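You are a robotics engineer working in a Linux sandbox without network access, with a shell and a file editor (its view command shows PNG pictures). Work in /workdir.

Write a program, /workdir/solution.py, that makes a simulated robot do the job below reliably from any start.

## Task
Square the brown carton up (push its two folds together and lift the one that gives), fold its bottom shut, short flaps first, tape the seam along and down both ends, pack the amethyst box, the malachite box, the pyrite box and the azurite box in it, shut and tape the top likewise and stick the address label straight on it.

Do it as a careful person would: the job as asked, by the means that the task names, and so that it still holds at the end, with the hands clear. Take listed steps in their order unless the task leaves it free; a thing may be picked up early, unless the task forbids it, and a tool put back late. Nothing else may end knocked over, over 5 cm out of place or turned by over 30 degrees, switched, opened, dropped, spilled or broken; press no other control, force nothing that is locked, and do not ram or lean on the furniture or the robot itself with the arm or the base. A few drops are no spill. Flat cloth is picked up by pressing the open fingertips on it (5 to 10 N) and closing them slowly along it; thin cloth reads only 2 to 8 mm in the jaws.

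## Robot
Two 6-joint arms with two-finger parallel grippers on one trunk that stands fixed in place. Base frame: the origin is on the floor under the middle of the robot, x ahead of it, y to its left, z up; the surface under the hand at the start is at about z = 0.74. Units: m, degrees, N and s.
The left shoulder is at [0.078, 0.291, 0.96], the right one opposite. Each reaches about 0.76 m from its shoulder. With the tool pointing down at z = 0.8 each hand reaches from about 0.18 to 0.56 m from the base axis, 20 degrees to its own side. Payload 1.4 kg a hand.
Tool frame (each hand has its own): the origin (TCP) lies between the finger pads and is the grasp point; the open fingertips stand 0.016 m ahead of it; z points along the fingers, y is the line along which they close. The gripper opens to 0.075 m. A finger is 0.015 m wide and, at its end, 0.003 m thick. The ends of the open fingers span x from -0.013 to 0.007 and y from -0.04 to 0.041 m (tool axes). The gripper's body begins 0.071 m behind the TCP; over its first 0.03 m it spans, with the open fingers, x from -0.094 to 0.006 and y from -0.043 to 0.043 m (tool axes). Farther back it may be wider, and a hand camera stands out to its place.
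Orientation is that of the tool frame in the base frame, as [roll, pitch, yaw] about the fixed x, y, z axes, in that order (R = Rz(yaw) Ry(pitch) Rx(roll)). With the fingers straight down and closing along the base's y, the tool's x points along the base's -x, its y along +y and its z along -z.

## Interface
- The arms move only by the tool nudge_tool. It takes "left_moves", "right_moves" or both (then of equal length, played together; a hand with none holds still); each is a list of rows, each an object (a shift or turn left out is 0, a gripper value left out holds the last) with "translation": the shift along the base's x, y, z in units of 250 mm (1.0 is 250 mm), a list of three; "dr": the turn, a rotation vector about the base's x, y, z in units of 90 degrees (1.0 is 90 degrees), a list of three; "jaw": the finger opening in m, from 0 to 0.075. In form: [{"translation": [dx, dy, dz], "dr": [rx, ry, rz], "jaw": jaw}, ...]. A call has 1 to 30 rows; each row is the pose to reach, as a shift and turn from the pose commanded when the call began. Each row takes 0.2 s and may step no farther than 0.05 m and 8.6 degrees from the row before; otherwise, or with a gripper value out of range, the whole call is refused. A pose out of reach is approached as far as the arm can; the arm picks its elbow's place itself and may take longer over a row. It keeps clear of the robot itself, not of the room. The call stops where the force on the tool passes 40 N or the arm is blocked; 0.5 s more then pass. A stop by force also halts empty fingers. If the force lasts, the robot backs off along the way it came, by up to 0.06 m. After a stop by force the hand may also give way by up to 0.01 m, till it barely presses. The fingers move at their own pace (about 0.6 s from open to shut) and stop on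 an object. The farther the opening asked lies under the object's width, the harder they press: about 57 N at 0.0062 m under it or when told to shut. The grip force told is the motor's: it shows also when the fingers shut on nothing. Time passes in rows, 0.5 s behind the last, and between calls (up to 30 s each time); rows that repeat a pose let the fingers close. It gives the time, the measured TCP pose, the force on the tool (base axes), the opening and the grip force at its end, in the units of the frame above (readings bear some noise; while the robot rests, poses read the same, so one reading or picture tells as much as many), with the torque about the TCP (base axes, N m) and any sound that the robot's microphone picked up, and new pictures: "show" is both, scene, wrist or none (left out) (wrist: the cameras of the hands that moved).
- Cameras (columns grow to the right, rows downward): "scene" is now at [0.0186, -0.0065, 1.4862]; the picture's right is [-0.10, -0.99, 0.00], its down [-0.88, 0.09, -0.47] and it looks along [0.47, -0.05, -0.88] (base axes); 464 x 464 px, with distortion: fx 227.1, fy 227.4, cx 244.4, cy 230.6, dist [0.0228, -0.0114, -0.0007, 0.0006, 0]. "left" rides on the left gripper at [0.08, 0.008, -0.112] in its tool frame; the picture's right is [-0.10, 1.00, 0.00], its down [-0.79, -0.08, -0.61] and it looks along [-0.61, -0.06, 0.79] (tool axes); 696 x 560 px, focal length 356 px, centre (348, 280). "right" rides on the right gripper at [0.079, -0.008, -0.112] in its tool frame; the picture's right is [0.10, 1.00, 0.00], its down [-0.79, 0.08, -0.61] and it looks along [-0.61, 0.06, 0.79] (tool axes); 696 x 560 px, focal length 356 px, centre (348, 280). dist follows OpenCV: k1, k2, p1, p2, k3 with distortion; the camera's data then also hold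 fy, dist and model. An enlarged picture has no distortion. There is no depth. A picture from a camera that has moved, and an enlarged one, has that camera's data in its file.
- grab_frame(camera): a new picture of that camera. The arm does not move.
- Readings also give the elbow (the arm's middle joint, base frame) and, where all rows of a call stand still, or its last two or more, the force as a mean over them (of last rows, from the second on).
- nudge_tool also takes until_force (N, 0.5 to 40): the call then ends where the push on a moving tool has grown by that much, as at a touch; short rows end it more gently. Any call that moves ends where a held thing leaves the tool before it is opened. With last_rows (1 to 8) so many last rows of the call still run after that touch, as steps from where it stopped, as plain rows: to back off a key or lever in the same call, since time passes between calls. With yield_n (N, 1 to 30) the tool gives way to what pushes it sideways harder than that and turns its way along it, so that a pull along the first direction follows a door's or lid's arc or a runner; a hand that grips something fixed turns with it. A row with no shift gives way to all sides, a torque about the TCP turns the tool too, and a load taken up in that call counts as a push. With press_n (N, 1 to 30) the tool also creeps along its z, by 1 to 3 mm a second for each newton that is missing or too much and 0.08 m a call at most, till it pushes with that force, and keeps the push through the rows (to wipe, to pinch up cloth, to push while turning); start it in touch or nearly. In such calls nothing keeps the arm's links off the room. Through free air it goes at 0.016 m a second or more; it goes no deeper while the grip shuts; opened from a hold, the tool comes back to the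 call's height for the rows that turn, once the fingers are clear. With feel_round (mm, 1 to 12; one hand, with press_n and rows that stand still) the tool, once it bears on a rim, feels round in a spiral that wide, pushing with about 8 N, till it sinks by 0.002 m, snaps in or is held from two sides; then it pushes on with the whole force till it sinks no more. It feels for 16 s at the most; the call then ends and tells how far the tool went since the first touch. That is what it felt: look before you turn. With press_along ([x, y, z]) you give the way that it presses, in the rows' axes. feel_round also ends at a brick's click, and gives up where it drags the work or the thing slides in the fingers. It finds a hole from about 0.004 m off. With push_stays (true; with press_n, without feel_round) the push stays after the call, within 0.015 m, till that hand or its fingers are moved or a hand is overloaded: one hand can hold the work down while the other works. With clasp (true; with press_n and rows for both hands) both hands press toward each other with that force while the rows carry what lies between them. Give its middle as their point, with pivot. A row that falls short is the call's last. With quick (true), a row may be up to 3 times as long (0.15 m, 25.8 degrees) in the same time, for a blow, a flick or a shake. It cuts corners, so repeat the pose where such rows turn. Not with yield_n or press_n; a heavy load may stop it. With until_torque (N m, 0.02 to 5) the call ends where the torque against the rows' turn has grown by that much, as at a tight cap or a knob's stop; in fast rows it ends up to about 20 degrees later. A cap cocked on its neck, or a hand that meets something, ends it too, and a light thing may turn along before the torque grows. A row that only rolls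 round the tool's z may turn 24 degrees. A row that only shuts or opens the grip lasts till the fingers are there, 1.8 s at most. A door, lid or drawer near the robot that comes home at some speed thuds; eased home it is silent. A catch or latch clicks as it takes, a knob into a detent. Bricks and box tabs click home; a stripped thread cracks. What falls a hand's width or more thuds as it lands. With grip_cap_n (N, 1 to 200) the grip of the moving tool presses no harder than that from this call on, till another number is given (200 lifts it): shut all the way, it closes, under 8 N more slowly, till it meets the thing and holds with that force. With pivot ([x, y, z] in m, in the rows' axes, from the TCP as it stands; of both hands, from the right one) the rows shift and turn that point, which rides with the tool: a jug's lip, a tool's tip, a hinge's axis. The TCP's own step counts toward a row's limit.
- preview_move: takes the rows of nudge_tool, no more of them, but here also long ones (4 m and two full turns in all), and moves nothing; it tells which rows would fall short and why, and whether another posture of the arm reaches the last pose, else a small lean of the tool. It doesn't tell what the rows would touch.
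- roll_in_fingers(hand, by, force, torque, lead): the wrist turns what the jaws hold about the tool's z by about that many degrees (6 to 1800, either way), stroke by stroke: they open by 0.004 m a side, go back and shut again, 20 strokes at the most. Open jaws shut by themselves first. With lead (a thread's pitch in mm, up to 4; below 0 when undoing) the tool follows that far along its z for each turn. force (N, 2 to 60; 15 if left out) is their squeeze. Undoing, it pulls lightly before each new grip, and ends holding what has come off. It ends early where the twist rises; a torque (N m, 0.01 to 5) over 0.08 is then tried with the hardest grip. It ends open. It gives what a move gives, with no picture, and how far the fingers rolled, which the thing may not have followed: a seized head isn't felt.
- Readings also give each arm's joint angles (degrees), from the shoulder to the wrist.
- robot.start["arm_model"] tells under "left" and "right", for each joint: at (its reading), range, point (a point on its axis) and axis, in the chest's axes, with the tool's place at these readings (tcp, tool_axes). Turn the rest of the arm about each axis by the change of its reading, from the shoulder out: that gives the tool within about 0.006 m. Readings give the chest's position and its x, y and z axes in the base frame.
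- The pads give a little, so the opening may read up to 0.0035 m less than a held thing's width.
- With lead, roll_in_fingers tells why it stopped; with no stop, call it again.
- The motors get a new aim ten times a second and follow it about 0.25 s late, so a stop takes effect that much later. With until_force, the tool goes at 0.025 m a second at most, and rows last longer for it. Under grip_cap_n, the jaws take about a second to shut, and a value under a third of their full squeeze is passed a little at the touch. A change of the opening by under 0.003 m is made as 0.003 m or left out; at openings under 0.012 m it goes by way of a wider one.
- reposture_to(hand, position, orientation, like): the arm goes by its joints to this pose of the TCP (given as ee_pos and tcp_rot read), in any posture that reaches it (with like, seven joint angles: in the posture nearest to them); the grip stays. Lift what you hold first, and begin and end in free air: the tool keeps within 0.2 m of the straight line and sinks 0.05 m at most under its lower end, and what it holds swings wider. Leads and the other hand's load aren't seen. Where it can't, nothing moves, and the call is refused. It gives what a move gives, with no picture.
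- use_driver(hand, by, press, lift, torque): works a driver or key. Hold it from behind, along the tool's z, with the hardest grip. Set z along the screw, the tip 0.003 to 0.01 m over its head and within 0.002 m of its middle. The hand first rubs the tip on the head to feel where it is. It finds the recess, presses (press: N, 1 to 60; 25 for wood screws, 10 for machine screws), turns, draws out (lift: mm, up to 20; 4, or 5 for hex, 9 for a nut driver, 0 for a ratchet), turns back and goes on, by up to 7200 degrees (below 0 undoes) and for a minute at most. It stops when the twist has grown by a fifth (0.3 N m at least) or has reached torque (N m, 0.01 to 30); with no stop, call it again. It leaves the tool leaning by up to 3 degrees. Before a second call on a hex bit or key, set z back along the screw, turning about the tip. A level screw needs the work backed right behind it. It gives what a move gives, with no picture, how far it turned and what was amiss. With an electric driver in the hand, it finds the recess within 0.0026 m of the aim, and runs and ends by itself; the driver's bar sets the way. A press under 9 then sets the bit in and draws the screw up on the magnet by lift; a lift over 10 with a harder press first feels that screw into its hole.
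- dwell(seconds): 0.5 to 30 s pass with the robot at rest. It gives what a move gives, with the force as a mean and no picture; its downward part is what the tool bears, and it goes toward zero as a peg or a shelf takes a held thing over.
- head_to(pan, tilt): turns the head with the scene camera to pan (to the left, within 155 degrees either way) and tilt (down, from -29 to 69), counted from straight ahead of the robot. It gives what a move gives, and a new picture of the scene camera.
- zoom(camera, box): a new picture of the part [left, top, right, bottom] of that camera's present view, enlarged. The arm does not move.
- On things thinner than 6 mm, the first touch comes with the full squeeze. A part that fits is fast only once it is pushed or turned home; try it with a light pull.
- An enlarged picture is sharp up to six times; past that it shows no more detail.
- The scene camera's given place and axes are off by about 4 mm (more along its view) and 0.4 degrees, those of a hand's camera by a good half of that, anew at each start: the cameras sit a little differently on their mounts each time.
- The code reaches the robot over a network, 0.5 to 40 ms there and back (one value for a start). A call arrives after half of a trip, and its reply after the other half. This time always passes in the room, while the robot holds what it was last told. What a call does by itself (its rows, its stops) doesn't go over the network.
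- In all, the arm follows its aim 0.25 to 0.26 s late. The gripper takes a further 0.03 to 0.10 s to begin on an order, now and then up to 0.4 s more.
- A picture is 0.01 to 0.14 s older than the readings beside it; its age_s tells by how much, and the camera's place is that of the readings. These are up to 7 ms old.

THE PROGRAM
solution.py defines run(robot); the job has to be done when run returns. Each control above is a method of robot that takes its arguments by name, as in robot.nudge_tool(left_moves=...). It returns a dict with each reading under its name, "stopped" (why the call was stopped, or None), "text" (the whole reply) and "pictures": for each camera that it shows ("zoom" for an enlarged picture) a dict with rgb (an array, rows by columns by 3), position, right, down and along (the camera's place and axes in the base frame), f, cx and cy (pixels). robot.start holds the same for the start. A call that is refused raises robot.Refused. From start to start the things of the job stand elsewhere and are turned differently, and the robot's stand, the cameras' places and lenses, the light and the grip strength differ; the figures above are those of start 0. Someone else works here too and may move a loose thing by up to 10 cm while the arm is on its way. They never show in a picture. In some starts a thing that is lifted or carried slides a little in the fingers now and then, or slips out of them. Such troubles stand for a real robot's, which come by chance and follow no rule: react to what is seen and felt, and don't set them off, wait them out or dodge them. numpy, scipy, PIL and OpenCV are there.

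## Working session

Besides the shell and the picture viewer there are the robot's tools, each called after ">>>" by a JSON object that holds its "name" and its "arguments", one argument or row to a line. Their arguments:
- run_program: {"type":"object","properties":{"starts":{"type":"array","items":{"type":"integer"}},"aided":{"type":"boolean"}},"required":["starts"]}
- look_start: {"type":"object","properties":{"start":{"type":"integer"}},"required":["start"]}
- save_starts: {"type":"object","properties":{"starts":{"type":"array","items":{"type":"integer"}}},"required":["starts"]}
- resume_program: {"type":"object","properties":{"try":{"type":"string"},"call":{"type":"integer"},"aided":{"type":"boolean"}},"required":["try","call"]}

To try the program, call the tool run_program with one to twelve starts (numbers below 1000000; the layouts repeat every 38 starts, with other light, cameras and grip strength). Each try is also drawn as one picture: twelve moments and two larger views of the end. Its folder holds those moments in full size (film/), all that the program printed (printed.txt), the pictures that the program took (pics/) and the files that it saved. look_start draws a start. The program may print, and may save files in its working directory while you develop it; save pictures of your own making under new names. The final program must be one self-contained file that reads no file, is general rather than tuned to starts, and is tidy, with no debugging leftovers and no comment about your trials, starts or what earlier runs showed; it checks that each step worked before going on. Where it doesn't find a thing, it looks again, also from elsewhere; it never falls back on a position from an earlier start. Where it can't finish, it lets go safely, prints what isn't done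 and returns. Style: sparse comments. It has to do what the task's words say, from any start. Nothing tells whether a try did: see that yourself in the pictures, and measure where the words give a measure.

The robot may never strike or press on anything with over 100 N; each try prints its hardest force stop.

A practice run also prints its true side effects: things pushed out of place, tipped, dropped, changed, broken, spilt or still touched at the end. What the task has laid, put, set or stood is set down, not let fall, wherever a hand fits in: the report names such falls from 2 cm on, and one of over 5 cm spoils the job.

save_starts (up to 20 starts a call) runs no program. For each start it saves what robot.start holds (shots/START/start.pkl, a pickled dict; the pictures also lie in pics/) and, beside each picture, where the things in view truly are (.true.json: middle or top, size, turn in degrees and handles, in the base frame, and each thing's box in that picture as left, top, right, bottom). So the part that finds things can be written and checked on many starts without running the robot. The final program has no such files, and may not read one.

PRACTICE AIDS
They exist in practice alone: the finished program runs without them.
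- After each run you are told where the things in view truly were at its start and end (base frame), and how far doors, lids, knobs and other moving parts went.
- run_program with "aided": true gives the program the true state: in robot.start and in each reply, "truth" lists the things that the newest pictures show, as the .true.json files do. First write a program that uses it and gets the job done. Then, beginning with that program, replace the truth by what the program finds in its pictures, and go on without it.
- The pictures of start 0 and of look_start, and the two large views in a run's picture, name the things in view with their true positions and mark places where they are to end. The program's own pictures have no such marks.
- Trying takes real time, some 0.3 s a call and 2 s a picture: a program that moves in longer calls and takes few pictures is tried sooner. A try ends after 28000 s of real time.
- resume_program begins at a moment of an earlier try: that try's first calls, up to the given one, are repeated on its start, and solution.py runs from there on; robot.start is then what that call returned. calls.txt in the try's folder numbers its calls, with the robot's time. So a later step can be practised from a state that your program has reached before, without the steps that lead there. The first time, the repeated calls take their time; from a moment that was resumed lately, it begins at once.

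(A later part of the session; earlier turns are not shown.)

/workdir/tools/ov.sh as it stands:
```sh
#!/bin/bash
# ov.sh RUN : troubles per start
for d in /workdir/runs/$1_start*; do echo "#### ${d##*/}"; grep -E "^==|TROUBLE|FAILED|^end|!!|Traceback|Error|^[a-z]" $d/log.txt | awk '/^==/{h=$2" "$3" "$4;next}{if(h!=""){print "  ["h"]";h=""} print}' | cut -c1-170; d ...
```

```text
truly, at the end (base frame, m): brown carton middle [0.29, -0.092, 0.859], turned -88.0 degrees; amethyst box middle [0.265, 0.085, 0.757], turned -100.0 degrees; brown carton inside top [0.362, -0.09, 0.901], turned -88.0 degrees; malachite box middle [0.274, 0.223, 0.757], turned -19.0 degrees; pyrite box middle [0.416, 0.174, 0.757], turned -50.0 degrees; azurite box middle [0.358, 0.299, 0.757], turned 2.0 degrees; address label middle [0.53, 0.072, 0.815], turned -86.0 degrees; brown carton right bottom flap middle [0.365, -0.187, 0.869], turned to 161.3 degrees (shut 90.0, open 0.0); brown carton left bottom flap middle [0.359, 0.007, 0.869], turned to 165.4 degrees (shut 90.0, open 0.0); brown carton right wall middle [0.365, -0.198, 0.859], turned to 88.8 degrees (shut 90.0, open 0.0); brown carton left wall middle [0.359, 0.016, 0.859], turned to 88.8 degrees (shut 90.0, open 0.0); brown carton left top flap middle [0.359, 0.015, 0.779], turned to 1.3 degrees (shut 90.0, open 0.0); brown carton right top flap middle [0.365, -0.198, 0.779], turned to 0.0 degrees (shut 90.0, open 0.0); brown carton front bottom flap middle [0.29, -0.092, 0.943], turned to 0.0 degrees (shut 90.0, open 0.0); brown carton back wall middle [0.434, -0.091, 0.859], turned to 91.2 degrees (shut 90.0, open 0.0); brown carton back bottom flap middle [0.435, -0.091, 0.943], turned to -1.4 degrees (shut 90.0, open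 0.0)
truly, parts that move: brown carton left bottom flap turns from 90 (shut) to 0 (open) degrees: 0 at the start, 0 to 165.4 on the way, 165.4 at the end; brown carton front bottom flap turns from 90 (shut) to 0 (open) degrees: 0 at the start, 0 to 0 on the way, 0 at the end; brown carton left wall turns from 90 (shut) to 0 (open) degrees: 2 at the start, 2 to 135 on the way, 88.8 at the end; brown carton left top flap turns from 90 (shut) to 0 (open) degrees: 0 at the start, 0 to 1.9 on the way, 1.3 at the end; brown carton front top flap turns from 90 (shut) to 0 (open) degrees: 0 at the start, 0 to 0.9 on the way, 0.9 at the end; brown carton back bottom flap turns from 90 (shut) to 0 (open) degrees: 0 at the start, -7.1 to 0 on the way, -1.4 at the end; brown carton back wall turns from 90 (shut) to 0 (open) degrees: 178 at the start, 45 to 178 on the way, 91.2 at the end; brown carton back top flap turns from 90 (shut) to 0 (open) degrees: 0 at the start, 0 to 0.5 on the way, 0.5 at the end

start 15: the program ran to its end; ended at 218 s after 106 calls; force stops 0; side effects: swap carton right is still touched; swap carton left is still touched; swap carton left bottom is still touched; swap carton right bottom is still touched; picture: runs/095_start15/film.png
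truly, at the start (base frame, m): brown carton middle [0.442, -0.148, 0.742], turned -100.0 degrees; amethyst box middle [0.335, 0.022, 0.757], turned -85.0 degrees; brown carton inside top [0.4, -0.14, 0.813], turned -100.0 degrees; malachite box middle [0.368, 0.12, 0.757], turned -17.0 degrees; pyrite box middle [0.48, 0.015, 0.757], turned -81.0 degrees; azurite box middle [0.4, 0.223, 0.757], turned -121.0 degrees; address label middle [0.56, 0.07, 0.815], turned -90.0 degrees; brown carton left bottom flap middle [0.369, -0.099, 0.748], turned to 0.0 degrees (shut 90.0, open 0.0); brown carton front bottom flap middle [0.359, -0.133, 0.742], turned to 0.0 degrees (shut 90.0, open 0.0); brown carton left wall middle [0.448, -0.113, 0.748], turned to 2.0 degrees (shut 90.0, open 0.0); brown carton back bottom flap middle [0.334, -0.27, 0.751], turned to 0.0 degrees (shut 90.0, open 0.0); brown carton back wall middle [0.416, -0.286, 0.751], turned to 178.0 degrees (shut 90.0, open 0.0); brown carton left top flap middle [0.527, -0.128, 0.748], turned to 0.0 degrees (shut 90.0, open 0.0); brown carton front top flap middle [0.524, -0.163, 0.742], turned to 0.0 degrees (shut 90.0, open 0.0); brown carton back top flap middle [0.499, -0.301, 0.751], turned to 0.0 degrees (shut 90.0, open 0.0); label feeder middle [0.586, 0.07, 0.777], turned -90.0 degrees
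truly, at the end (base frame, m): brown carton middle [0.276, -0.118, 0.859], turned -89.0 degrees; amethyst box middle [0.323, 0.295, 0.757], turned 1.0 degrees; brown carton inside top [0.347, -0.117, 0.901], turned -89.0 degrees; malachite box middle [0.368, 0.12, 0.757], turned -17.0 degrees; pyrite box middle [0.469, 0.17, 0.757], turned 2.0 degrees; azurite box middle [0.4, 0.223, 0.757], turned -121.0 degrees; address label middle [0.56, 0.07, 0.815], turned -90.0 degrees; brown carton left bottom flap middle [0.345, -0.019, 0.869], turned to 166.6 degrees (shut 90.0, open 0.0); brown carton right bottom flap middle [0.35, -0.214, 0.869], turned to 163.1 degrees (shut 90.0, open 0.0); brown carton left wall middle [0.345, -0.01, 0.859], turned to 89.4 degrees (shut 90.0, open 0.0); brown carton right wall middle [0.35, -0.224, 0.859], turned to 89.4 degrees (shut 90.0, open 0.0); brown carton left top flap middle [0.345, -0.01, 0.779], turned to 0.0 degrees (shut 90.0, open 0.0); brown carton right top flap middle [0.35, -0.224, 0.779], turned to -0.0 degrees (shut 90.0, open 0.0); brown carton front bottom flap middle [0.276, -0.118, 0.943], turned to 0.1 degrees (shut 90.0, open 0.0); brown carton back wall middle [0.419, -0.116, 0.859], turned to 90.6 degrees (shut 90.0, open 0.0); brown carton front top flap middle [0.276, -0.118, 0.775], turned to 1.2 degrees (shut 90.0, open 0.0)
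truly, parts that move: brown carton left bottom flap turns from 90 (shut) to 0 (open) degrees: 0 at the start, 0 to 166.6 on the way, 166.6 at the end; brown carton front bottom flap turns from 90 (shut) to 0 (open) degrees: 0 at the start, 0 to 0.1 on the way, 0.1 at the end; brown carton left wall turns from 90 (shut) to 0 (open) degrees: 2 at the start, 2 to 135 on the way, 89.4 at the end; brown carton back bottom flap turns from 90 (shut) to 0 (open) degrees: 0 at the start, -9.4 to 0.2 on the way, 0.1 at the end; brown carton back wall turns from 90 (shut) to 0 (open) degrees: 178 at the start, 45 to 178 on the way, 90.6 at the end; brown carton left top flap turns from 90 (shut) to 0 (open) degrees: 0 at the start, 0 to 0 on the way, 0 at the end; brown carton front top flap turns from 90 (shut) to 0 (open) degrees: 0 at the start, 0 to 1.2 on the way, 1.2 at the end; brown carton back top flap turns from 90 (shut) to 0 (open) degrees: 0 at the start, 0 to 0.2 on the way, 0.2 at the end

start 16: the program ran to its end; ended at 1057 s after 623 calls; force stops 0; side effects: swap carton right is still touched; swap carton left is still touched; swap carton left bottom is still touched; swap carton right bottom is still touched; picture: runs/095_start16/film.png
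truly, at the start (base frame, m): brown carton middle [0.393, -0.13, 0.742], turned -68.0 degrees; amethyst box middle [0.233, 0.083, 0.757], turned -98.0 degrees; brown carton inside top [0.354, -0.146, 0.813], turned -68.0 degrees; malachite box middle [0.324, 0.088, 0.757], turned -68.0 degrees; pyrite box middle [0.418, 0.138, 0.757], turned 161.0 degrees; azurite box middle [0.312, 0.249, 0.757], turned -61.0 degrees; address label middle [0.522, 0.142, 0.815], turned -77.0 degrees; brown carton left bottom flap middle [0.306, -0.127, 0.748], turned to 0.0 degrees (shut 90.0, open 0.0); brown carton front bottom flap middle [0.315, -0.161, 0.742], turned to 0.0 degrees (shut 90.0, open 0.0); brown carton left wall middle [0.381, -0.098, 0.748], turned to 2.0 degrees (shut 90.0, open 0.0); brown carton left top flap middle [0.455, -0.068, 0.748], turned to 0.0 degrees (shut 90.0, open 0.0); label feeder middle [0.547, 0.148, 0.777], turned -77.0 degrees; brown carton front top flap middle [0.471, -0.099, 0.742], turned to 0.0 degrees (shut 90.0, open 0.0); brown carton back bottom flap middle [0.367, -0.291, 0.751], turned to 0.0 degrees (shut 90.0, open 0.0); brown carton back wall middle [0.445, -0.26, 0.751], turned to 178.0 degrees (shut 90.0, open 0.0); brown carton back top flap middle [0.523, -0.229, 0.751], turned to 0.0 degrees (shut 90.0, open 0.0)
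truly, at the end (base frame, m): brown carton middle [0.302, -0.097, 0.859], turned -89.0 degrees; amethyst box middle [0.423, 0.268, 0.757], turned -44.0 degrees; brown carton inside top [0.374, -0.096, 0.901], turned -89.0 degrees; malachite box middle [0.291, 0.126, 0.757], turned -1.0 degrees; pyrite box middle [0.401, 0.172, 0.757], turned 135.0 degrees; azurite box middle [0.312, 0.249, 0.757], turned -61.0 degrees; address label middle [0.522, 0.142, 0.815], turned -77.0 degrees; brown carton right bottom flap middle [0.376, -0.185, 0.875], turned to 141.9 degrees (shut 90.0, open 0.0); brown carton left wall middle [0.372, 0.007, 0.859], turned to 87.0 degrees (shut 90.0, open 0.0); brown carton right wall middle [0.375, -0.207, 0.859], turned to 87.0 degrees (shut 90.0, open 0.0); brown carton left top flap middle [0.372, 0.007, 0.779], turned to 0.1 degrees (shut 90.0, open 0.0); brown carton right top flap middle [0.375, -0.207, 0.779], turned to -0.0 degrees (shut 90.0, open 0.0); brown carton front bottom flap middle [0.301, -0.097, 0.943], turned to -0.7 degrees (shut 90.0, open 0.0); brown carton back wall middle [0.445, -0.102, 0.859], turned to 93.0 degrees (shut 90.0, open 0.0); brown carton back bottom flap middle [0.446, -0.102, 0.943], turned to -0.9 degrees (shut 90.0, open 0.0); brown carton front top flap middle [0.302, -0.097, 0.775], turned to 0.4 degrees (shut 90.0, open 0.0)
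truly, parts that move: brown carton left bottom flap turns from 90 (shut) to 0 (open) degrees: 0 at the start, 0 to 150.2 on the way, 150.2 at the end; brown carton front bottom flap turns from 90 (shut) to 0 (open) degrees: 0 at the start, -0.7 to 0 on the way, -0.7 at the end; brown carton left wall turns from 90 (shut) to 0 (open) degrees: 2 at the start, 2 to 135 on the way, 87 at the end; brown carton left top flap turns from 90 (shut) to 0 (open) degrees: 0 at the start, 0 to 0.1 on the way, 0.1 at the end; brown carton front top flap turns from 90 (shut) to 0 (open) degrees: 0 at the start, 0 to 0.4 on the way, 0.4 at the end; brown carton back bottom flap turns from 90 (shut) to 0 (open) degrees: 0 at the start, -8.4 to 1 on the way, -0.9 at the end; brown carton back wall turns from 90 (shut) to 0 (open) degrees: 178 at the start, 45 to 178 on the way, 93 at the end; brown carton back top flap turns from 90 (shut) to 0 (open) degrees: 0 at the start, 0 to 0.9 on the way, 0.9 at the end

start 17: the program ran to its end; ended at 269 s after 162 calls; force stops 0; side effects: swap carton right is still touched; swap carton left is still touched; swap carton left bottom is still touched; swap carton right bottom is still touched; picture: runs/095_start17/film.png
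truly, at the start (base frame, m): brown carton middle [0.288, 0.007, 0.742], turned -67.0 degrees; amethyst box middle [0.247, 0.242, 0.757], turned 76.0 degrees; brown carton inside top [0.249, -0.01, 0.813], turned -67.0 degrees; malachite box middle [0.347, 0.206, 0.757], turned 162.0 degrees; pyrite box middle [0.402, 0.34, 0.757], turned -166.0 degrees; azurite box middle [0.299, 0.334, 0.757], turned -10.0 degrees; address label middle [0.437, 0.221, 0.815], turned -90.0 degrees; brown carton left wall middle [0.274, 0.039, 0.748], turned to 2.0 degrees (shut 90.0, open 0.0); brown carton left bottom flap middle [0.2, 0.007, 0.748], turned to 0.0 degrees (shut 90.0, open 0.0); brown carton front bottom flap middle [0.211, -0.026, 0.742], turned to 0.0 degrees (shut 90.0, open 0.0); brown carton left top flap middle [0.347, 0.071, 0.748], turned to 0.0 degrees (shut 90.0, open 0.0); brown carton front top flap middle [0.365, 0.04, 0.742], turned to 0.0 degrees (shut 90.0, open 0.0); brown carton back wall middle [0.344, -0.121, 0.751], turned to 178.0 degrees (shut 90.0, open 0.0); brown carton back bottom flap middle [0.267, -0.155, 0.751], turned to 0.0 degrees (shut 90.0, open 0.0); brown carton back top flap middle [0.42, -0.088, 0.751], turned to 0.0 degrees (shut 90.0, open 0.0); label feeder middle [0.463, 0.221, 0.777], turned -90.0 degrees
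truly, at the end (base frame, m): brown carton middle [0.29, -0.074, 0.859], turned -89.0 degrees; amethyst box middle [0.247, 0.242, 0.757], turned 76.0 degrees; brown carton inside top [0.362, -0.073, 0.901], turned -89.0 degrees; malachite box middle [0.493, 0.377, 0.757], turned -180.0 degrees; pyrite box middle [0.381, 0.425, 0.757], turned 135.0 degrees; azurite box middle [0.299, 0.334, 0.757], turned -10.0 degrees; address label middle [0.437, 0.221, 0.815], turned -90.0 degrees; brown carton left bottom flap middle [0.361, 0.021, 0.869], turned to 162.5 degrees (shut 90.0, open 0.0); brown carton left wall middle [0.361, 0.031, 0.859], turned to 88.2 degrees (shut 90.0, open 0.0); brown carton right bottom flap middle [0.363, -0.173, 0.869], turned to 164.0 degrees (shut 90.0, open 0.0); brown carton right wall middle [0.363, -0.182, 0.859], turned to 88.2 degrees (shut 90.0, open 0.0); brown carton right top flap middle [0.363, -0.182, 0.779], turned to 0.0 degrees (shut 90.0, open 0.0); brown carton left top flap middle [0.361, 0.031, 0.779], turned to 0.0 degrees (shut 90.0, open 0.0); brown carton front bottom flap middle [0.29, -0.074, 0.943], turned to 0.1 degrees (shut 90.0, open 0.0); brown carton back wall middle [0.434, -0.077, 0.859], turned to 91.8 degrees (shut 90.0, open 0.0); brown carton front top flap middle [0.291, -0.074, 0.775], turned to 0.8 degrees (shut 90.0, open 0.0)
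truly, parts that move: brown carton left wall turns from 90 (shut) to 0 (open) degrees: 2 at the start, 2 to 135 on the way, 88.2 at the end; brown carton left bottom flap turns from 90 (shut) to 0 (open) degrees: 0 at the start, 0 to 162.5 on the way, 162.5 at the end; brown carton front bottom flap turns from 90 (shut) to 0 (open) degrees: 0 at the start, 0 to 0.1 on the way, 0.1 at the end; brown carton left top flap turns from 90 (shut) to 0 (open) degrees: 0 at the start, 0 to 0 on the way, 0 at the end; brown carton front top flap turns from 90 (shut) to 0 (open) degrees: 0 at the start, 0 to 2.6 on the way, 0.8 at the end; brown carton back wall turns from 90 (shut) to 0 (open) degrees: 178 at the start, 45 to 178 on the way, 91.8 at the end; brown carton back bottom flap turns from 90 (shut) to 0 (open) degrees: 0 at the start, -4.2 to 3.9 on the way, 1 at the end; brown carton back top flap turns from 90 (shut) to 0 (open) degrees: 0 at the start, 0 to 0.6 on the way, 0.6 at the end

start 19: the program ran to its end; ended at 105 s after 53 calls; force stops 0; side effects: none; picture: runs/095_start19/film.png
truly, at the start (base frame, m): brown carton middle [0.376, -0.218, 0.742], turned -79.0 degrees; amethyst box middle [0.277, 0.047, 0.757], turned 123.0 degrees; brown carton inside top [0.334, -0.226, 0.813], turned -79.0 degrees; malachite box middle [0.271, 0.15, 0.757], turned -111.0 degrees; pyrite box middle [0.357, 0.034, 0.757], turned -81.0 degrees; azurite box middle [0.364, 0.157, 0.757], turned 137.0 degrees; address label middle [0.522, 0.125, 0.815], turned -118.0 degrees; brown carton left bottom flap middle [0.29, -0.199, 0.748], turned to 0.0 degrees (shut 90.0, open 0.0); brown carton left wall middle [0.369, -0.183, 0.748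], turned to 2.0 degrees (shut 90.0, open 0.0); brown carton front bottom flap middle [0.293, -0.234, 0.742], turned to 0.0 degrees (shut 90.0, open 0.0); brown carton left top flap middle [0.447, -0.167, 0.748], turned to 0.0 degrees (shut 90.0, open 0.0); brown carton front top flap middle [0.458, -0.201, 0.742], turned to 0.0 degrees (shut 90.0, open 0.0); brown carton back bottom flap middle [0.321, -0.371, 0.751], turned to 0.0 degrees (shut 90.0, open 0.0); brown carton back wall middle [0.403, -0.355, 0.751], turned to 178.0 degrees (shut 90.0, open 0.0); brown carton back top flap middle [0.485, -0.338, 0.751], turned to 0.0 degrees (shut 90.0, open 0.0); label feeder middle [0.545, 0.113, 0.777], turned -118.0 degrees
truly, at the end (base frame, m): brown carton middle [0.376, -0.218, 0.742], turned -79.0 degrees; brown carton inside top [0.334, -0.226, 0.813], turned -79.0 degrees; malachite box middle [0.271, 0.15, 0.757], turned -111.0 degrees; pyrite box middle [0.27, 0.273, 0.757], turned -44.0 degrees; azurite box middle [0.364, 0.157, 0.757], turned 137.0 degrees; address label middle [0.522, 0.125, 0.815], turned -118.0 degrees; brown carton back wall middle [0.403, -0.355, 0.751], turned to 178.0 degrees (shut 90.0, open 0.0); brown carton back bottom flap middle [0.321, -0.371, 0.751], turned to 0.0 degrees (shut 90.0, open 0.0); brown carton left wall middle [0.369, -0.183, 0.748], turned to 2.0 degrees (shut 90.0, open 0.0); brown carton left top flap middle [0.447, -0.167, 0.748], turned to 0.0 degrees (shut 90.0, open 0.0); brown carton front top flap middle [0.458, -0.201, 0.742], turned to 0.0 degrees (shut 90.0, open 0.0); brown carton back top flap middle [0.485, -0.338, 0.751], turned to 0.0 degrees (shut 90.0, open 0.0); brown carton left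 bottom flap middle [0.29, -0.199, 0.748], turned to 0.0 degrees (shut 90.0, open 0.0); brown carton front bottom flap middle [0.293, -0.234, 0.742], turned to 0.0 degrees (shut 90.0, open 0.0); red tape gun middle [0.456, -0.571, 0.769], turned 32.0 degrees; label feeder middle [0.545, 0.113, 0.777], turned -118.0 degrees
truly, parts that move: brown carton left bottom flap turns from 90 (shut) to 0 (open) degrees: 0 at the start, 0 to 0 on the way, 0 at the end; brown carton left wall turns from 90 (shut) to 0 (open) degrees: 2 at the start, 2 to 2 on the way, 2 at the end; brown carton front bottom flap turns from 90 (shut) to 0 (open) degrees: 0 at the start, 0 to 0 on the way, 0 at the end; brown carton left top flap turns from 90 (shut) to 0 (open) degrees: 0 at the start, 0 to 0 on the way, 0 at the end; brown carton front top flap turns from 90 (shut) to 0 (open) degrees: 0 at the start, 0 to 0 on the way, 0 at the end; brown carton back bottom flap turns from 90 (shut) to 0 (open) degrees: 0 at the start, 0 to 0 on the way, 0 at the end; brown carton back wall turns from 90 (shut) to 0 (open) degrees: 178 at the start, 178 to 178 on the way, 178 at the end; brown carton back top flap turns from 90 (shut) to 0 (open) degrees: 0 at the start, 0 to 0 on the way, 0 at the end

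start 29: the program ran to its end; ended at 298 s after 164 calls; force stops 0; side effects: none; picture: runs/095_start29/film.png
truly, at the start (base frame, m): brown carton middle [0.348, -0.161, 0.742], turned -98.0 degrees; amethyst box middle [0.332, 0.025, 0.757], turned -64.0 degrees; brown carton inside top [0.307, -0.155, 0.813], turned -98.0 degrees; malachite box middle [0.297, 0.13, 0.757], turned -144.0 degrees; pyrite box middle [0.521, -0.126, 0.757], turned -167.0 degrees; azurite box middle [0.46, 0.181, 0.757], turned -94.0 degrees; address label middle [0.521, 0.026, 0.815], turned -74.0 degrees; brown carton left bottom flap middle [0.274, -0.115, 0.748], turned to 0.0 degrees (shut 90.0, open 0.0); brown carton front bottom flap middle [0.265, -0.149, 0.742], turned to 0.0 degrees (shut 90.0, open 0.0); brown carton left wall middle [0.353, -0.127, 0.748], turned to 2.0 degrees (shut 90.0, open 0.0); brown carton back bottom flap middle [0.245, -0.288, 0.751], turned to 0.0 degrees (shut 90.0, open 0.0); brown carton back wall middle [0.328, -0.3, 0.751], turned to 178.0 degrees (shut 90.0, open 0.0); brown carton left top flap middle [0.432, -0.138, 0.748], turned to 0.0 degrees (shut 90.0, open 0.0); brown carton front top flap middle [0.431, -0.174, 0.742], turned to 0.0 degrees (shut 90.0, open 0.0); brown carton back top flap middle [0.411, -0.312, 0.751], turned to 0.0 degrees (shut 90.0, open 0.0); label feeder middle [0.546, 0.034, 0.777], turned -74.0 degrees
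truly, at the end (base frame, m): brown carton middle [0.463, -0.08, 0.857], turned -34.0 degrees; amethyst box middle [0.38, 0.204, 0.757], turned -5.0 degrees; brown carton inside top [0.498, -0.029, 0.912], turned -34.0 degrees; malachite box middle [0.297, 0.13, 0.757], turned -144.0 degrees; pyrite box middle [0.384, 0.106, 0.757], turned -175.0 degrees; azurite box middle [0.46, 0.181, 0.757], turned -94.0 degrees; address label middle [0.521, 0.026, 0.815], turned -73.0 degrees; red tape gun middle [0.458, -0.536, 0.769], turned 17.0 degrees
truly, parts that move: brown carton left bottom flap turns from 90 (shut) to 0 (open) degrees: 0 at the start, 0 to 0 on the way, 0 at the end; brown carton front bottom flap turns from 90 (shut) to 0 (open) degrees: 0 at the start, 0 to 0.5 on the way, 0.4 at the end; brown carton left wall turns from 90 (shut) to 0 (open) degrees: 2 at the start, 2 to 135 on the way, 77 at the end; brown carton back bottom flap turns from 90 (shut) to 0 (open) degrees: 0 at the start, -87.3 to 8.5 on the way, -45.5 at the end; brown carton back wall turns from 90 (shut) to 0 (open) degrees: 178 at the start, 45 to 178 on the way, 103 at the end; brown carton left top flap turns from 90 (shut) to 0 (open) degrees: 0 at the start, -74.3 to 5 on the way, -36.3 at the end; brown carton front top flap turns from 90 (shut) to 0 (open) degrees: 0 at the start, -0.3 to 1.9 on the way, 1.7 at the end; brown carton back top flap turns from 90 (shut) to 0 (open) degrees: 0 at the start, -100.5 to 0 on the way, -63.1 at the end

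start 30: the program ran to its end; ended at 248 s after 181 calls; force stops 1, the hardest at 130 N; side effects: swap pyrite on the floor; swap pyrite was dropped, not set down; picture: runs/095_start30/film.png
truly, at the start (base frame, m): brown carton middle [0.286, -0.11, 0.742], turned -68.0 degrees; amethyst box middle [0.215, 0.169, 0.757], turned 61.0 degrees; brown carton inside top [0.247, -0.126, 0.813], turned -68.0 degrees; malachite box middle [0.259, 0.252, 0.757], turned -5.0 degrees; pyrite box middle [0.528, -0.053, 0.757], turned 135.0 degrees; azurite box middle [0.323, 0.119, 0.757], turned 24.0 degrees; address label middle [0.414, 0.124, 0.815], turned -91.0 degrees; label feeder middle [0.44, 0.124, 0.777], turned -91.0 degrees; brown carton left wall middle [0.273, -0.078, 0.748], turned to 2.0 degrees (shut 90.0, open 0.0); brown carton left bottom flap middle [0.198, -0.107, 0.748], turned to 0.0 degrees (shut 90.0, open 0.0); brown carton left top flap middle [0.347, -0.048, 0.748], turned to 0.0 degrees (shut 90.0, open 0.0); brown carton front bottom flap middle [0.208, -0.142, 0.742], turned to 0.0 degrees (shut 90.0, open 0.0); brown carton front top flap middle [0.364, -0.079, 0.742], turned to 0.0 degrees (shut 90.0, open 0.0); brown carton back wall middle [0.338, -0.24, 0.751], turned to 178.0 degrees (shut 90.0, open 0.0); brown carton back bottom flap middle [0.26, -0.271, 0.751], turned to 0.0 degrees (shut 90.0, open 0.0); brown carton back top flap middle [0.416, -0.209, 0.751], turned to 0.0 degrees (shut 90.0, open 0.0)
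truly, at the end (base frame, m): brown carton middle [0.286, -0.11, 0.742], turned -68.0 degrees; amethyst box middle [0.364, 0.271, 0.757], turned 179.0 degrees; brown carton inside top [0.247, -0.126, 0.813], turned -68.0 degrees; malachite box middle [0.259, 0.252, 0.757], turned -5.0 degrees; azurite box middle [0.323, 0.119, 0.757], turned 24.0 degrees; address label middle [0.414, 0.124, 0.815], turned -91.0 degrees; brown carton right bottom flap middle [0.277, -0.303, 0.744], turned to -0.0 degrees (shut 90.0, open 0.0); brown carton back bottom flap middle [0.26, -0.271, 0.751], turned to 0.0 degrees (shut 90.0, open 0.0); red tape gun middle [0.406, -0.506, 0.769], turned -9.0 degrees; brown carton back wall middle [0.338, -0.24, 0.751], turned to 178.0 degrees (shut 90.0, open 0.0); brown carton front bottom flap middle [0.208, -0.142, 0.742], turned to 0.0 degrees (shut 90.0, open 0.0); brown carton left bottom flap middle [0.198, -0.107, 0.748], turned to 0.0 degrees (shut 90.0, open 0.0); brown carton back top flap middle [0.416, -0.209, 0.751], turned to 0.0 degrees (shut 90.0, open 0.0)
truly, parts that move: brown carton left wall turns from 90 (shut) to 0 (open) degrees: 2 at the start, 2 to 2 on the way, 2 at the end; brown carton left bottom flap turns from 90 (shut) to 0 (open) degrees: 0 at the start, 0 to 0 on the way, 0 at the end; brown carton left top flap turns from 90 (shut) to 0 (open) degrees: 0 at the start, 0 to 0 on the way, 0 at the end; brown carton front bottom flap turns from 90 (shut) to 0 (open) degrees: 0 at the start, 0 to 0 on the way, 0 at the end; brown carton front top flap turns from 90 (shut) to 0 (open) degrees: 0 at the start, 0 to 0 on the way, 0 at the end; brown carton back wall turns from 90 (shut) to 0 (open) degrees: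 178 at the start, 178 to 178 on the way, 178 at the end; brown carton back bottom flap turns from 90 (shut) to 0 (open) degrees: 0 at the start, 0 to 0 on the way, 0 at the end; brown carton back top flap turns from 90 (shut) to 0 (open) degrees: 0 at the start, 0 to 0 on the way, 0 at the end
```

```bash
cd /workdir && cat src/zz_dev.py && tools/ov.sh 095 | head -100
```

```text
import pickle, glob, builtins, traceback, os
np.set_printoptions(precision=3, suppress=True, linewidth=200)
def log(*a):
    with open('log.txt', 'a') as f: builtins.print(*a, file=f)
print = log
KNOWN = {}
def truth(b):
    d = {t['name'].replace('brown carton', 'C'): t for t in b.now.get('truth') or []}; KNOWN.update(d); return d
def tcarton(d):
    for a, c in (('C', 'C back wall'), ('C left wall', 'C right wall'), ('C left top flap', 'C right top flap'), ('C left bottom flap', 'C right bottom flap'), ('C front top flap', 'C back top flap'), ('C front bottom flap', 'C back bottom flap')):
        if a in d and c in d: k = 'pivot' if 'flap' in a else 'centre'; return (vec(*d[a][k]) + vec(*d[c][k])) / 2
def tstate(b):
    d = truth(b); m = tcarton(d); s = '' if m is None else 'C' + mm(m)
    if 'C' in d: s += f" y{d['C']['yaw']:.0f} t{d['C']['tilt']}"
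    g = lambda n: f"{d[n]['now']:.0f}" if n in d else '?'
    s += ' W' + g('C left wall')
    for e in ('bottom', 'top'): s += f' {e[0].upper()}' + '/'.join(g(f'C {w} {e} flap') for w in ('left', 'right', 'front', 'back'))
    return s
def inside(b):
    d = truth(b)
    if 'C inside' not in KNOWN: return '?'
    c = KNOWN['C inside']; P = vec(*c.get('centre', c.get('top'))); yaw = wrap(c['yaw'] - 90, 180)
    return ' '.join(f"{n[:3]}{mm((rot(UP, -yaw) @ (vec(*d[n + ' box']['centre']) - level(P))) * vec(1, -1, 1))}y{wrap(d[n + ' box']['yaw'] - yaw, 180):.0f}" for n in BOXES if n + ' box' in d and apart(d[n + ' box']['centre'], P) < 0.12)
def mm(v): return '[' + ' '.join(f'{x*1000:.0f}' for x in v) + ']'
def caller():
    return '<'.join(f.name for f in traceback.extract_stack()[::-1] if f.name[0] not in '<_' and f.name not in ('caller', 'go', 'play', 'run', 'look', 'attempt', 'carry_out'))[:48]
def rollpos(b):
    if JOB.gun_grip is not WORKING: return ''
    c = JOB.carton; d = b.point('right', WORKING.in_hand(ROLLER)) - c.at(); return 'R' + mm((d @ c.right, d @ c.ahead, d[2]))
_play = Bot.play
def _p(self, paths, **o):
    for h, path in paths.items():
        w = min(path, key=lambda p: room(h, p))
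        if room(h, w) < 1.5: log('   !! reach', caller(), h, round(room(h, w)), np.round(joints(h, w[0], w[1])[0]))
    try: _play(self, paths, **o)
    finally:
        with open('moves.txt', 'a') as f: builtins.print(f"{self.now['t']:.0f}", caller()[:30], *[f"{h[0]}{mm(self.point(h))} e{mm(self.read(h)[0]-self.aim[h][0])} w{self.width(h)*1000:.0f}" for h in paths], rollpos(self), tstate(self), self.now.pop('sound', ''), file=f)
Bot.play = _p
_Pic = Picture.__init__
def _pi(self, data, shade=None): _Pic(self, data, shade); self.data = data
Picture.__init__ = _pi
SHOTS = []
def _keep(job, pic, kind):
    os.makedirs('looks', exist_ok=True); b = job.bot
    n = f"looks/{b.now['t']:07.1f}_{len(SHOTS):03d}.pkl"; SHOTS.append(n)
    pickle.dump(dict(data=pic.data, shade=pic.shade, who=caller(), kind=kind, now={k: v for k, v in b.now.items() if k not in ('pictures', 'text')},
                     offset={h: v.copy() for h, v in b.offset.items()}, things=freeze(dict(carton=job.carton, gun=job.gun, label=job.label, **job.boxes))), open(n, 'wb'))
    return pic
def freeze(o):
    if isinstance(o, Thing): return ('THING', type(o).__name__, dict(o.__dict__))
    if isinstance(o, Picture): return ('PIC', o.data)
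    if isinstance(o, dict): return {k: freeze(v) for k, v in o.items()}
    return o
def thaw(o):
    if isinstance(o, tuple) and len(o) and isinstance(o[0], str) and o[0] == 'THING': return globals()[o[1]](**{k: v for k, v in o[2].items() if k != 'front'})
    if isinstance(o, tuple) and len(o) and isinstance(o[0], str) and o[0] == 'PIC': return Picture(o[1])
    if isinstance(o, dict): return {k: thaw(v) for k, v in o.items()}
    return o
_look, _lookf, _see = Job.look, Job.look_from, Job.see_carton
Job.look = lambda self, *a: _keep(self, _look(self, *a), 'scene')
Job.look_from = lambda self, h: _keep(self, _lookf(self, h), h)
_fc = fit_carton
def fit_carton(pic, guess, wide):
    r, sc = _fc(pic, guess, wide); b = JOB.bot; m = tcarton(truth(b))
    e = '' if r is None or m is None else mm((r.centre + KNOWN.get('cam', 0) - m)[:2])
    log(f"  {b.now['t']:.0f} see {caller()[11:].replace('see_carton<', '')[:26]}", r and f'{r.stance[:2]}{mm(r.centre[:2])} y{r.yaw:.0f} s{r.skew:.0f}', f'sc{sc:.2f} err{e}', tstate(b))
    return r, sc
def _key(b): return (round(b.now['t'], 1), *b.now['left_ee_pos'], *b.now['right_ee_pos'])
def run(robot):
    global JOB
    job = JOB = Job(robot); b = job.bot; first = 0
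    if b.now['t'] > 1:
        for fn in sorted(glob.glob('/workdir/runs/*/ck_*.pkl'))[::-1]:
            ck = pickle.load(open(fn, 'rb'))
            if abs(ck['key'][0] - b.now['t']) < 0.35 and np.allclose(ck['key'][1:], _key(b)[1:], atol=0.0012):
                job.__dict__.update(thaw(ck['job'])); b.__dict__.update(ck['bot']); KNOWN.update(ck['known']); first = ck['i']; log('resumed', fn); break
        else: log('NO CHECKPOINT'); return
    for i, (what, step) in enumerate(STEPS):
        if i < first: continue
        pickle.dump(dict(key=_key(b), i=i, known=KNOWN, job=freeze({k: v for k, v in job.__dict__.items() if k not in ('robot', 'bot', 'held_box')}),
                         bot={k: v for k, v in b.__dict__.items() if k not in ('robot', 'now')}), open(f'ck_{i:02d}.pkl', 'wb'))
        if i >= LAST: break
        log(f"== {i} {step.__name__} t={b.now['t']}")
        try:
            if not carry_out(job, '  TROUBLE', step): let_go_safely(job); raise Trouble('gave up')
        except Exception as e:
            log('FAILED', repr(e) if isinstance(e, Trouble) else traceback.format_exc()[-900:]); log(tstate(b)); job.look((0.42, -0.1, 0.8), 0.8); return
        if i == 0 and b.now.get('truth'):
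            d = truth(b); es = [vec(*d[n + ' box']['centre']) - k.centre for n, k in job.boxes.items() if n + ' box' in d]
            KNOWN['cam'] = level(np.mean(es, axis=0)) if es else np.zeros(3)
            if CHEAT:
                for h in HANDS: b.offset[h] = KNOWN['cam'].copy()
            log('  cam', mm(KNOWN['cam'][:2]), 'flat', mm(job.carton.centre[:2]), round(job.carton.yaw), job.carton.turned, 'spot', mm(job.spot[:2]), 'edge', round(job.table_from, 2), 'gun', mm(job.gun.centre[:2]), round(job.gun.yaw))
        if step is calibrate: log('  offsets', *[mm(b.offset[h]) for h in HANDS])
    log('end', b.now['t'], tstate(b))
LAST = 99; CHEAT = False
#### 095_start11
  [2 square_up t=14.9]
FAILED on)
TypeError: _p() takes 2 positional arguments but 3 were given
#### 095_start13
  [2 square_up t=14.6]
  TROUBLE: the azurite box cannot be reached
  [4 fold_short_flaps t=214.7]
FAILED p): let_go_safely(job); raise Trouble('gave up')
TypeError: _p() takes 2 positional arguments but 3 were given
#### 095_start15
  [4 fold_short_flaps t=194.0]
FAILED p): let_go_safely(job); raise Trouble('gave up')
TypeError: _p() takes 2 positional arguments but 3 were given
#### 095_start16
  [2 square_up t=15.0]
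  TROUBLE: there is no room to open the carton
  TROUBLE: there is no room to open the carton
  TROUBLE: there is no room to open the carton
  [4 fold_short_flaps t=1041.0]
FAILED p): let_go_safely(job); raise Trouble('gave up')
TypeError: _p() takes 2 positional arguments but 3 were given
#### 095_start17
  [4 fold_short_flaps t=250.7]
FAILED p): let_go_safely(job); raise Trouble('gave up')
TypeError: _p() takes 2 positional arguments but 3 were given
#### 095_start19
  [2 square_up t=15.2]
FAILED on)
TypeError: _p() takes 2 positional arguments but 3 were given
#### 095_start29
  [3 stand_up t=178.1]
  TROUBLE: the carton is not as expected
  TROUBLE: the carton is not as expected
  TROUBLE: the carton is not as expected
  TROUBLE: the carton is not as expected
  TROUBLE: the carton is not as expected
FAILED Trouble('gave up')
#### 095_start3
  [4 fold_short_flaps t=185.3]
FAILED p): let_go_safely(job); raise Trouble('gave up')
TypeError: _p() takes 2 positional arguments but 3 were given
#### 095_start30
  [2 square_up t=14.1]
  TROUBLE: a move ended early: stopped in row 1 (right hand): the force on the tool passed its limit at 130 N (the readings are from after the stop); the commanded pose i
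  TROUBLE: not found: pyrite
  TROUBLE: not found: pyrite
  TROUBLE: not found: pyrite
  TROUBLE: not found: pyrite
FAILED Trouble('gave up')
#### 095_start5
  [4 fold_short_flaps t=181.9]
FAILED p): let_go_safely(job); raise Trouble('gave up')
TypeError: _p() takes 2 positional arguments but 3 were given
#### 095_start6
  [2 square_up t=15.6]
  TROUBLE: the amethyst box cannot be reached
   !! reach take_box<clear_boxes<come_to_folds<push_open<squ left -3 [ 50.  32. 120.  34.  77.  64.]
   !! reach settle<take_box<clear_boxes<come_to_folds<push_o left 1 [ 50.  32. 120.  34.  77.  64.]
  [4 fold_short_flaps t=274.4]
FAILED p): let_go_safely(job); raise Trouble('gave up')
TypeError: _p() takes 2 positional arguments but 3 were given
#### 095_start9
  [4 fold_short_flaps t=121.9]
FAILED p): let_go_safely(job); raise Trouble('gave up')
TypeError: _p() takes 2 positional arguments but 3 were given
```

```bash
cd /workdir && cat src/b_bot.py
```

```text
# ------------------------------------------------------------------ motion

HANDS = ('left', 'right')
TIP = vec(-0.003, 0, 0.014)
PARK = vec(-60, -15, 125, 62, 90, -30)
TABLE_TOP = block((0.6, 0, TABLE - 0.05), (1.0, 2.0, 0.1), 0)


class Trouble(Exception):
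    pass


def blend(a, b, t):
    return a[0] + (b[0] - a[0]) * t, from_rotvec(rotvec(b[1] @ a[1].T) * t) @ a[1]


def raised(pose, height):
    return (pose[0] + UP * height, *pose[1:])


def joint_path(hand, a, b, count):
    qa, qb = joints(hand, a[0], a[1])[0], joints(hand, b[0], b[1])[0]
    return [links(hand, qa + (qb - qa) * (i + 1) / count)[4:] for i in range(count)]


class Bot:
    """Absolute moves on top of nudge_tool.

    A pose is (position, axes, opening or None) as the arm reads it; a goal is a pose for each hand that moves.
    Places are given as the head's camera sees them; offset leads from those to each arm's readings.
    """

    def __init__(self, robot):
        self.robot = robot
        self.now = dict(robot.start)
        self.aim = {h: self.read(h) for h in HANDS}
        self.offset = {h: np.zeros(3) for h in HANDS}
        self.load = {h: () for h in HANDS}

    def note(self, reply):
        self.now.update(reply)
        return reply

    def read(self, hand):
        R = Rotation.from_euler('xyz', self.now[hand + '_tcp_rot'], degrees=True).as_matrix()
        return vec(*self.now[hand + '_ee_pos']), R

    def width(self, hand):
        return self.now[hand + '_width']

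    def point(self, hand, at=TIP):
        p, R = self.read(hand)
        return p + R @ at - self.offset[hand]

    def pose(self, hand, P, R, jaw=None, at=TIP, force=None, torque=None):
        """The aim that puts the tool's point `at` on P, pushing with this force."""
        p = P + self.offset[hand] - R @ at
        return (p, R, jaw) if force is None else (*loaded(hand, p, R, force, torque), jaw)

    def shifted(self, hand, by, jaw=None):
        return self.aim[hand][0] + by, self.aim[hand][1], jaw

    def balls(self, hand, pose):
        opening = pose[2] if len(pose) > 2 and pose[2] is not None else self.width(hand)
        return arm_balls(hand, pose[0] - self.offset[hand], pose[1], opening, self.load[hand])

    def sweep(self, *goals):
        """The balls of the arms at all these goals."""
        balls = [self.balls(h, pose) for goal in goals for h, pose in goal.items()]
        return np.vstack([middles for middles, _ in balls]), np.concatenate([radii for _, radii in balls])

    def play(self, paths, slack=1.0, **options):
        """Runs equally long lists of poses, one row for each; a few rows may fall a little short."""
        moves = {}
        for h, path in paths.items():
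            p0, R0 = self.aim[h]
            moves[h + '_moves'] = [
                {'translation': ((p - p0) / 0.25).tolist(), 'dr': (rotvec(R @ R0.T) / (np.pi / 2)).tolist(),
                 **({} if jaw is None else {'jaw': float(jaw)})} for p, R, jaw in path[:30]]
        try:
            reply = self.note(self.robot.nudge_tool(**moves, **options))
        except self.robot.Refused as refusal:
            raise Trouble(f'a move was refused: {refusal}')
        why = reply['stopped'] or next((text for key, text in reply.items() if 'out of reach' in key), '')
        done = int(re.search(r'row (\d+)|$', why)[1] or 1) if why else 30
        self.aim.update({h: path[:done][-1][:2] for h, path in paths.items()})
        if reply['stopped']:
            goal, self.aim = {h: (*self.aim[h], None) for h in HANDS}, {h: self.read(h) for h in HANDS}
            lost = [h for h in HANDS if self.load[h] and h + ' hand' in why and 'left the tool' in why]
            self.load.update(dict.fromkeys(lost, ()))
            # Card that springs from the fingers ends a call as a dropped load does.
            if lost or 'left the tool' not in why:
                raise Trouble(f'a move ended early: {why}')
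            self.go({**goal, **{h: path[:done][-1] for h, path in paths.items()}})
        elif why:
            short = re.search(r'short by ([\d.]+) m and ([\d.]+)', why)
            slack -= max(float(short[1]) / 0.014, float(short[2]) / 9, 0.15) if short else 2
            if slack < 0:
                raise Trouble(f'a move fell short: {why}')
        if done < len(next(iter(paths.values()))):
            self.play({h: path[done:] for h, path in paths.items()}, slack, **options)

    def go(self, *goals, step=0.025, turn=6.0, hold=0, **options):
        """Straight lines through the goals."""
        paths = {h: [] for goal in goals for h in goal}
        last = {h: (*self.aim[h], None) for h in paths}
        for goal in goals:
            goal = {**last, **goal}
            n = max(max(np.linalg.norm(g[0] - last[h][0]) / step, angle_of(g[1] @ last[h][1].T) / turn) for h, g in goal.items())
            n = max(1, int(np.ceil(n - 1e-6)))
            for h, g in goal.items():
                paths[h] += [(*blend(last[h], g, (i + 1) / n), g[2]) for i in range(n)]
            last = goal
        self.play({h: path + path[-1:] * hold for h, path in paths.items()}, **options)

    def grip(self, hand, opening, rows=4, **options):
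        self.play({hand: [(*self.aim[hand], opening)] * rows}, **options)
        return self.width(hand)

    def wait(self, seconds):
        self.note(self.robot.dwell(seconds=seconds))

    def settle(self, *hands):
        """In free air: takes up what the hands rest off their aims."""
        goal = {h: (*self.aim[h], None) for h in hands if np.linalg.norm(self.read(h)[0] - self.aim[h][0]) > 0.0025
                or angle_of(self.read(h)[1] @ self.aim[h][1].T) > 1.5}
        for h in goal:
            self.aim[h] = self.read(h)
        if goal:
            self.go(goal)

    def route(self, hand, goal, blocks):
        """Waypoints to a pose that keep the arm clear of the blocks."""
        start = (*self.aim[hand], None)
        wide = max(self.width(hand), goal[2] or 0)

        def clear(pose):
            return min(gap(*self.balls(hand, (pose[0], pose[1], wide)), blocks), 0.021 + room(hand, pose) / 1000)

        def lifted(pose, height):
            shoulder = vec(0.06, 0.3 * SIDE[hand], pose[0][2])
            for inward in (0, 0.03, 0.06, 0.1):
                higher = (pose[0] + UP * height + unit(shoulder - pose[0]) * inward, pose[1], None)
                if room(hand, higher) > 3:
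                    return [higher]
            return []

        need, best = min(0.025, clear(start), clear(goal)) - 0.003, None
        for a, b in ((0, 0), (0.05, 0), (0, 0.05), (0.05, 0.05), (0.1, 0.05), (0.05, 0.1), (0.1, 0.1), (0.16, 0.16), (0.22, 0.22)):
            way = (lifted(start, a) if a else []) + (lifted(goal, b) if b else []) + [goal]
            least = min(clear(p) for u, v in zip([start] + way, way) for p in joint_path(hand, u, v, 10))
            if least >= need:
                return way
            if best is None or least > best[0]:
                best = least, way
        return best[1]

    def travel(self, goal, blocks, pace=0.04):
        """Goes to a goal by the joints, which never leaves the arms' reach."""
        paths = {}
        for h, pose in goal.items():
            last, paths[h] = self.aim[h], []
            for way in self.route(h, pose, blocks + [TABLE_TOP]):
                for count in range(1, 100):
                    leg = joint_path(h, last, way, count)
                    if all(np.linalg.norm(u[0] - v[0]) < pace and angle_of(u[1] @ v[1].T) < pace * 205
                           for u, v in zip([last] + leg, leg)):
                        break
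                paths[h] += [(*p, way[2]) for p in leg]
                last = way
        count = max(map(len, paths.values()))
        self.play({h: path + path[-1:] * (count - len(path)) for h, path in paths.items()})
```

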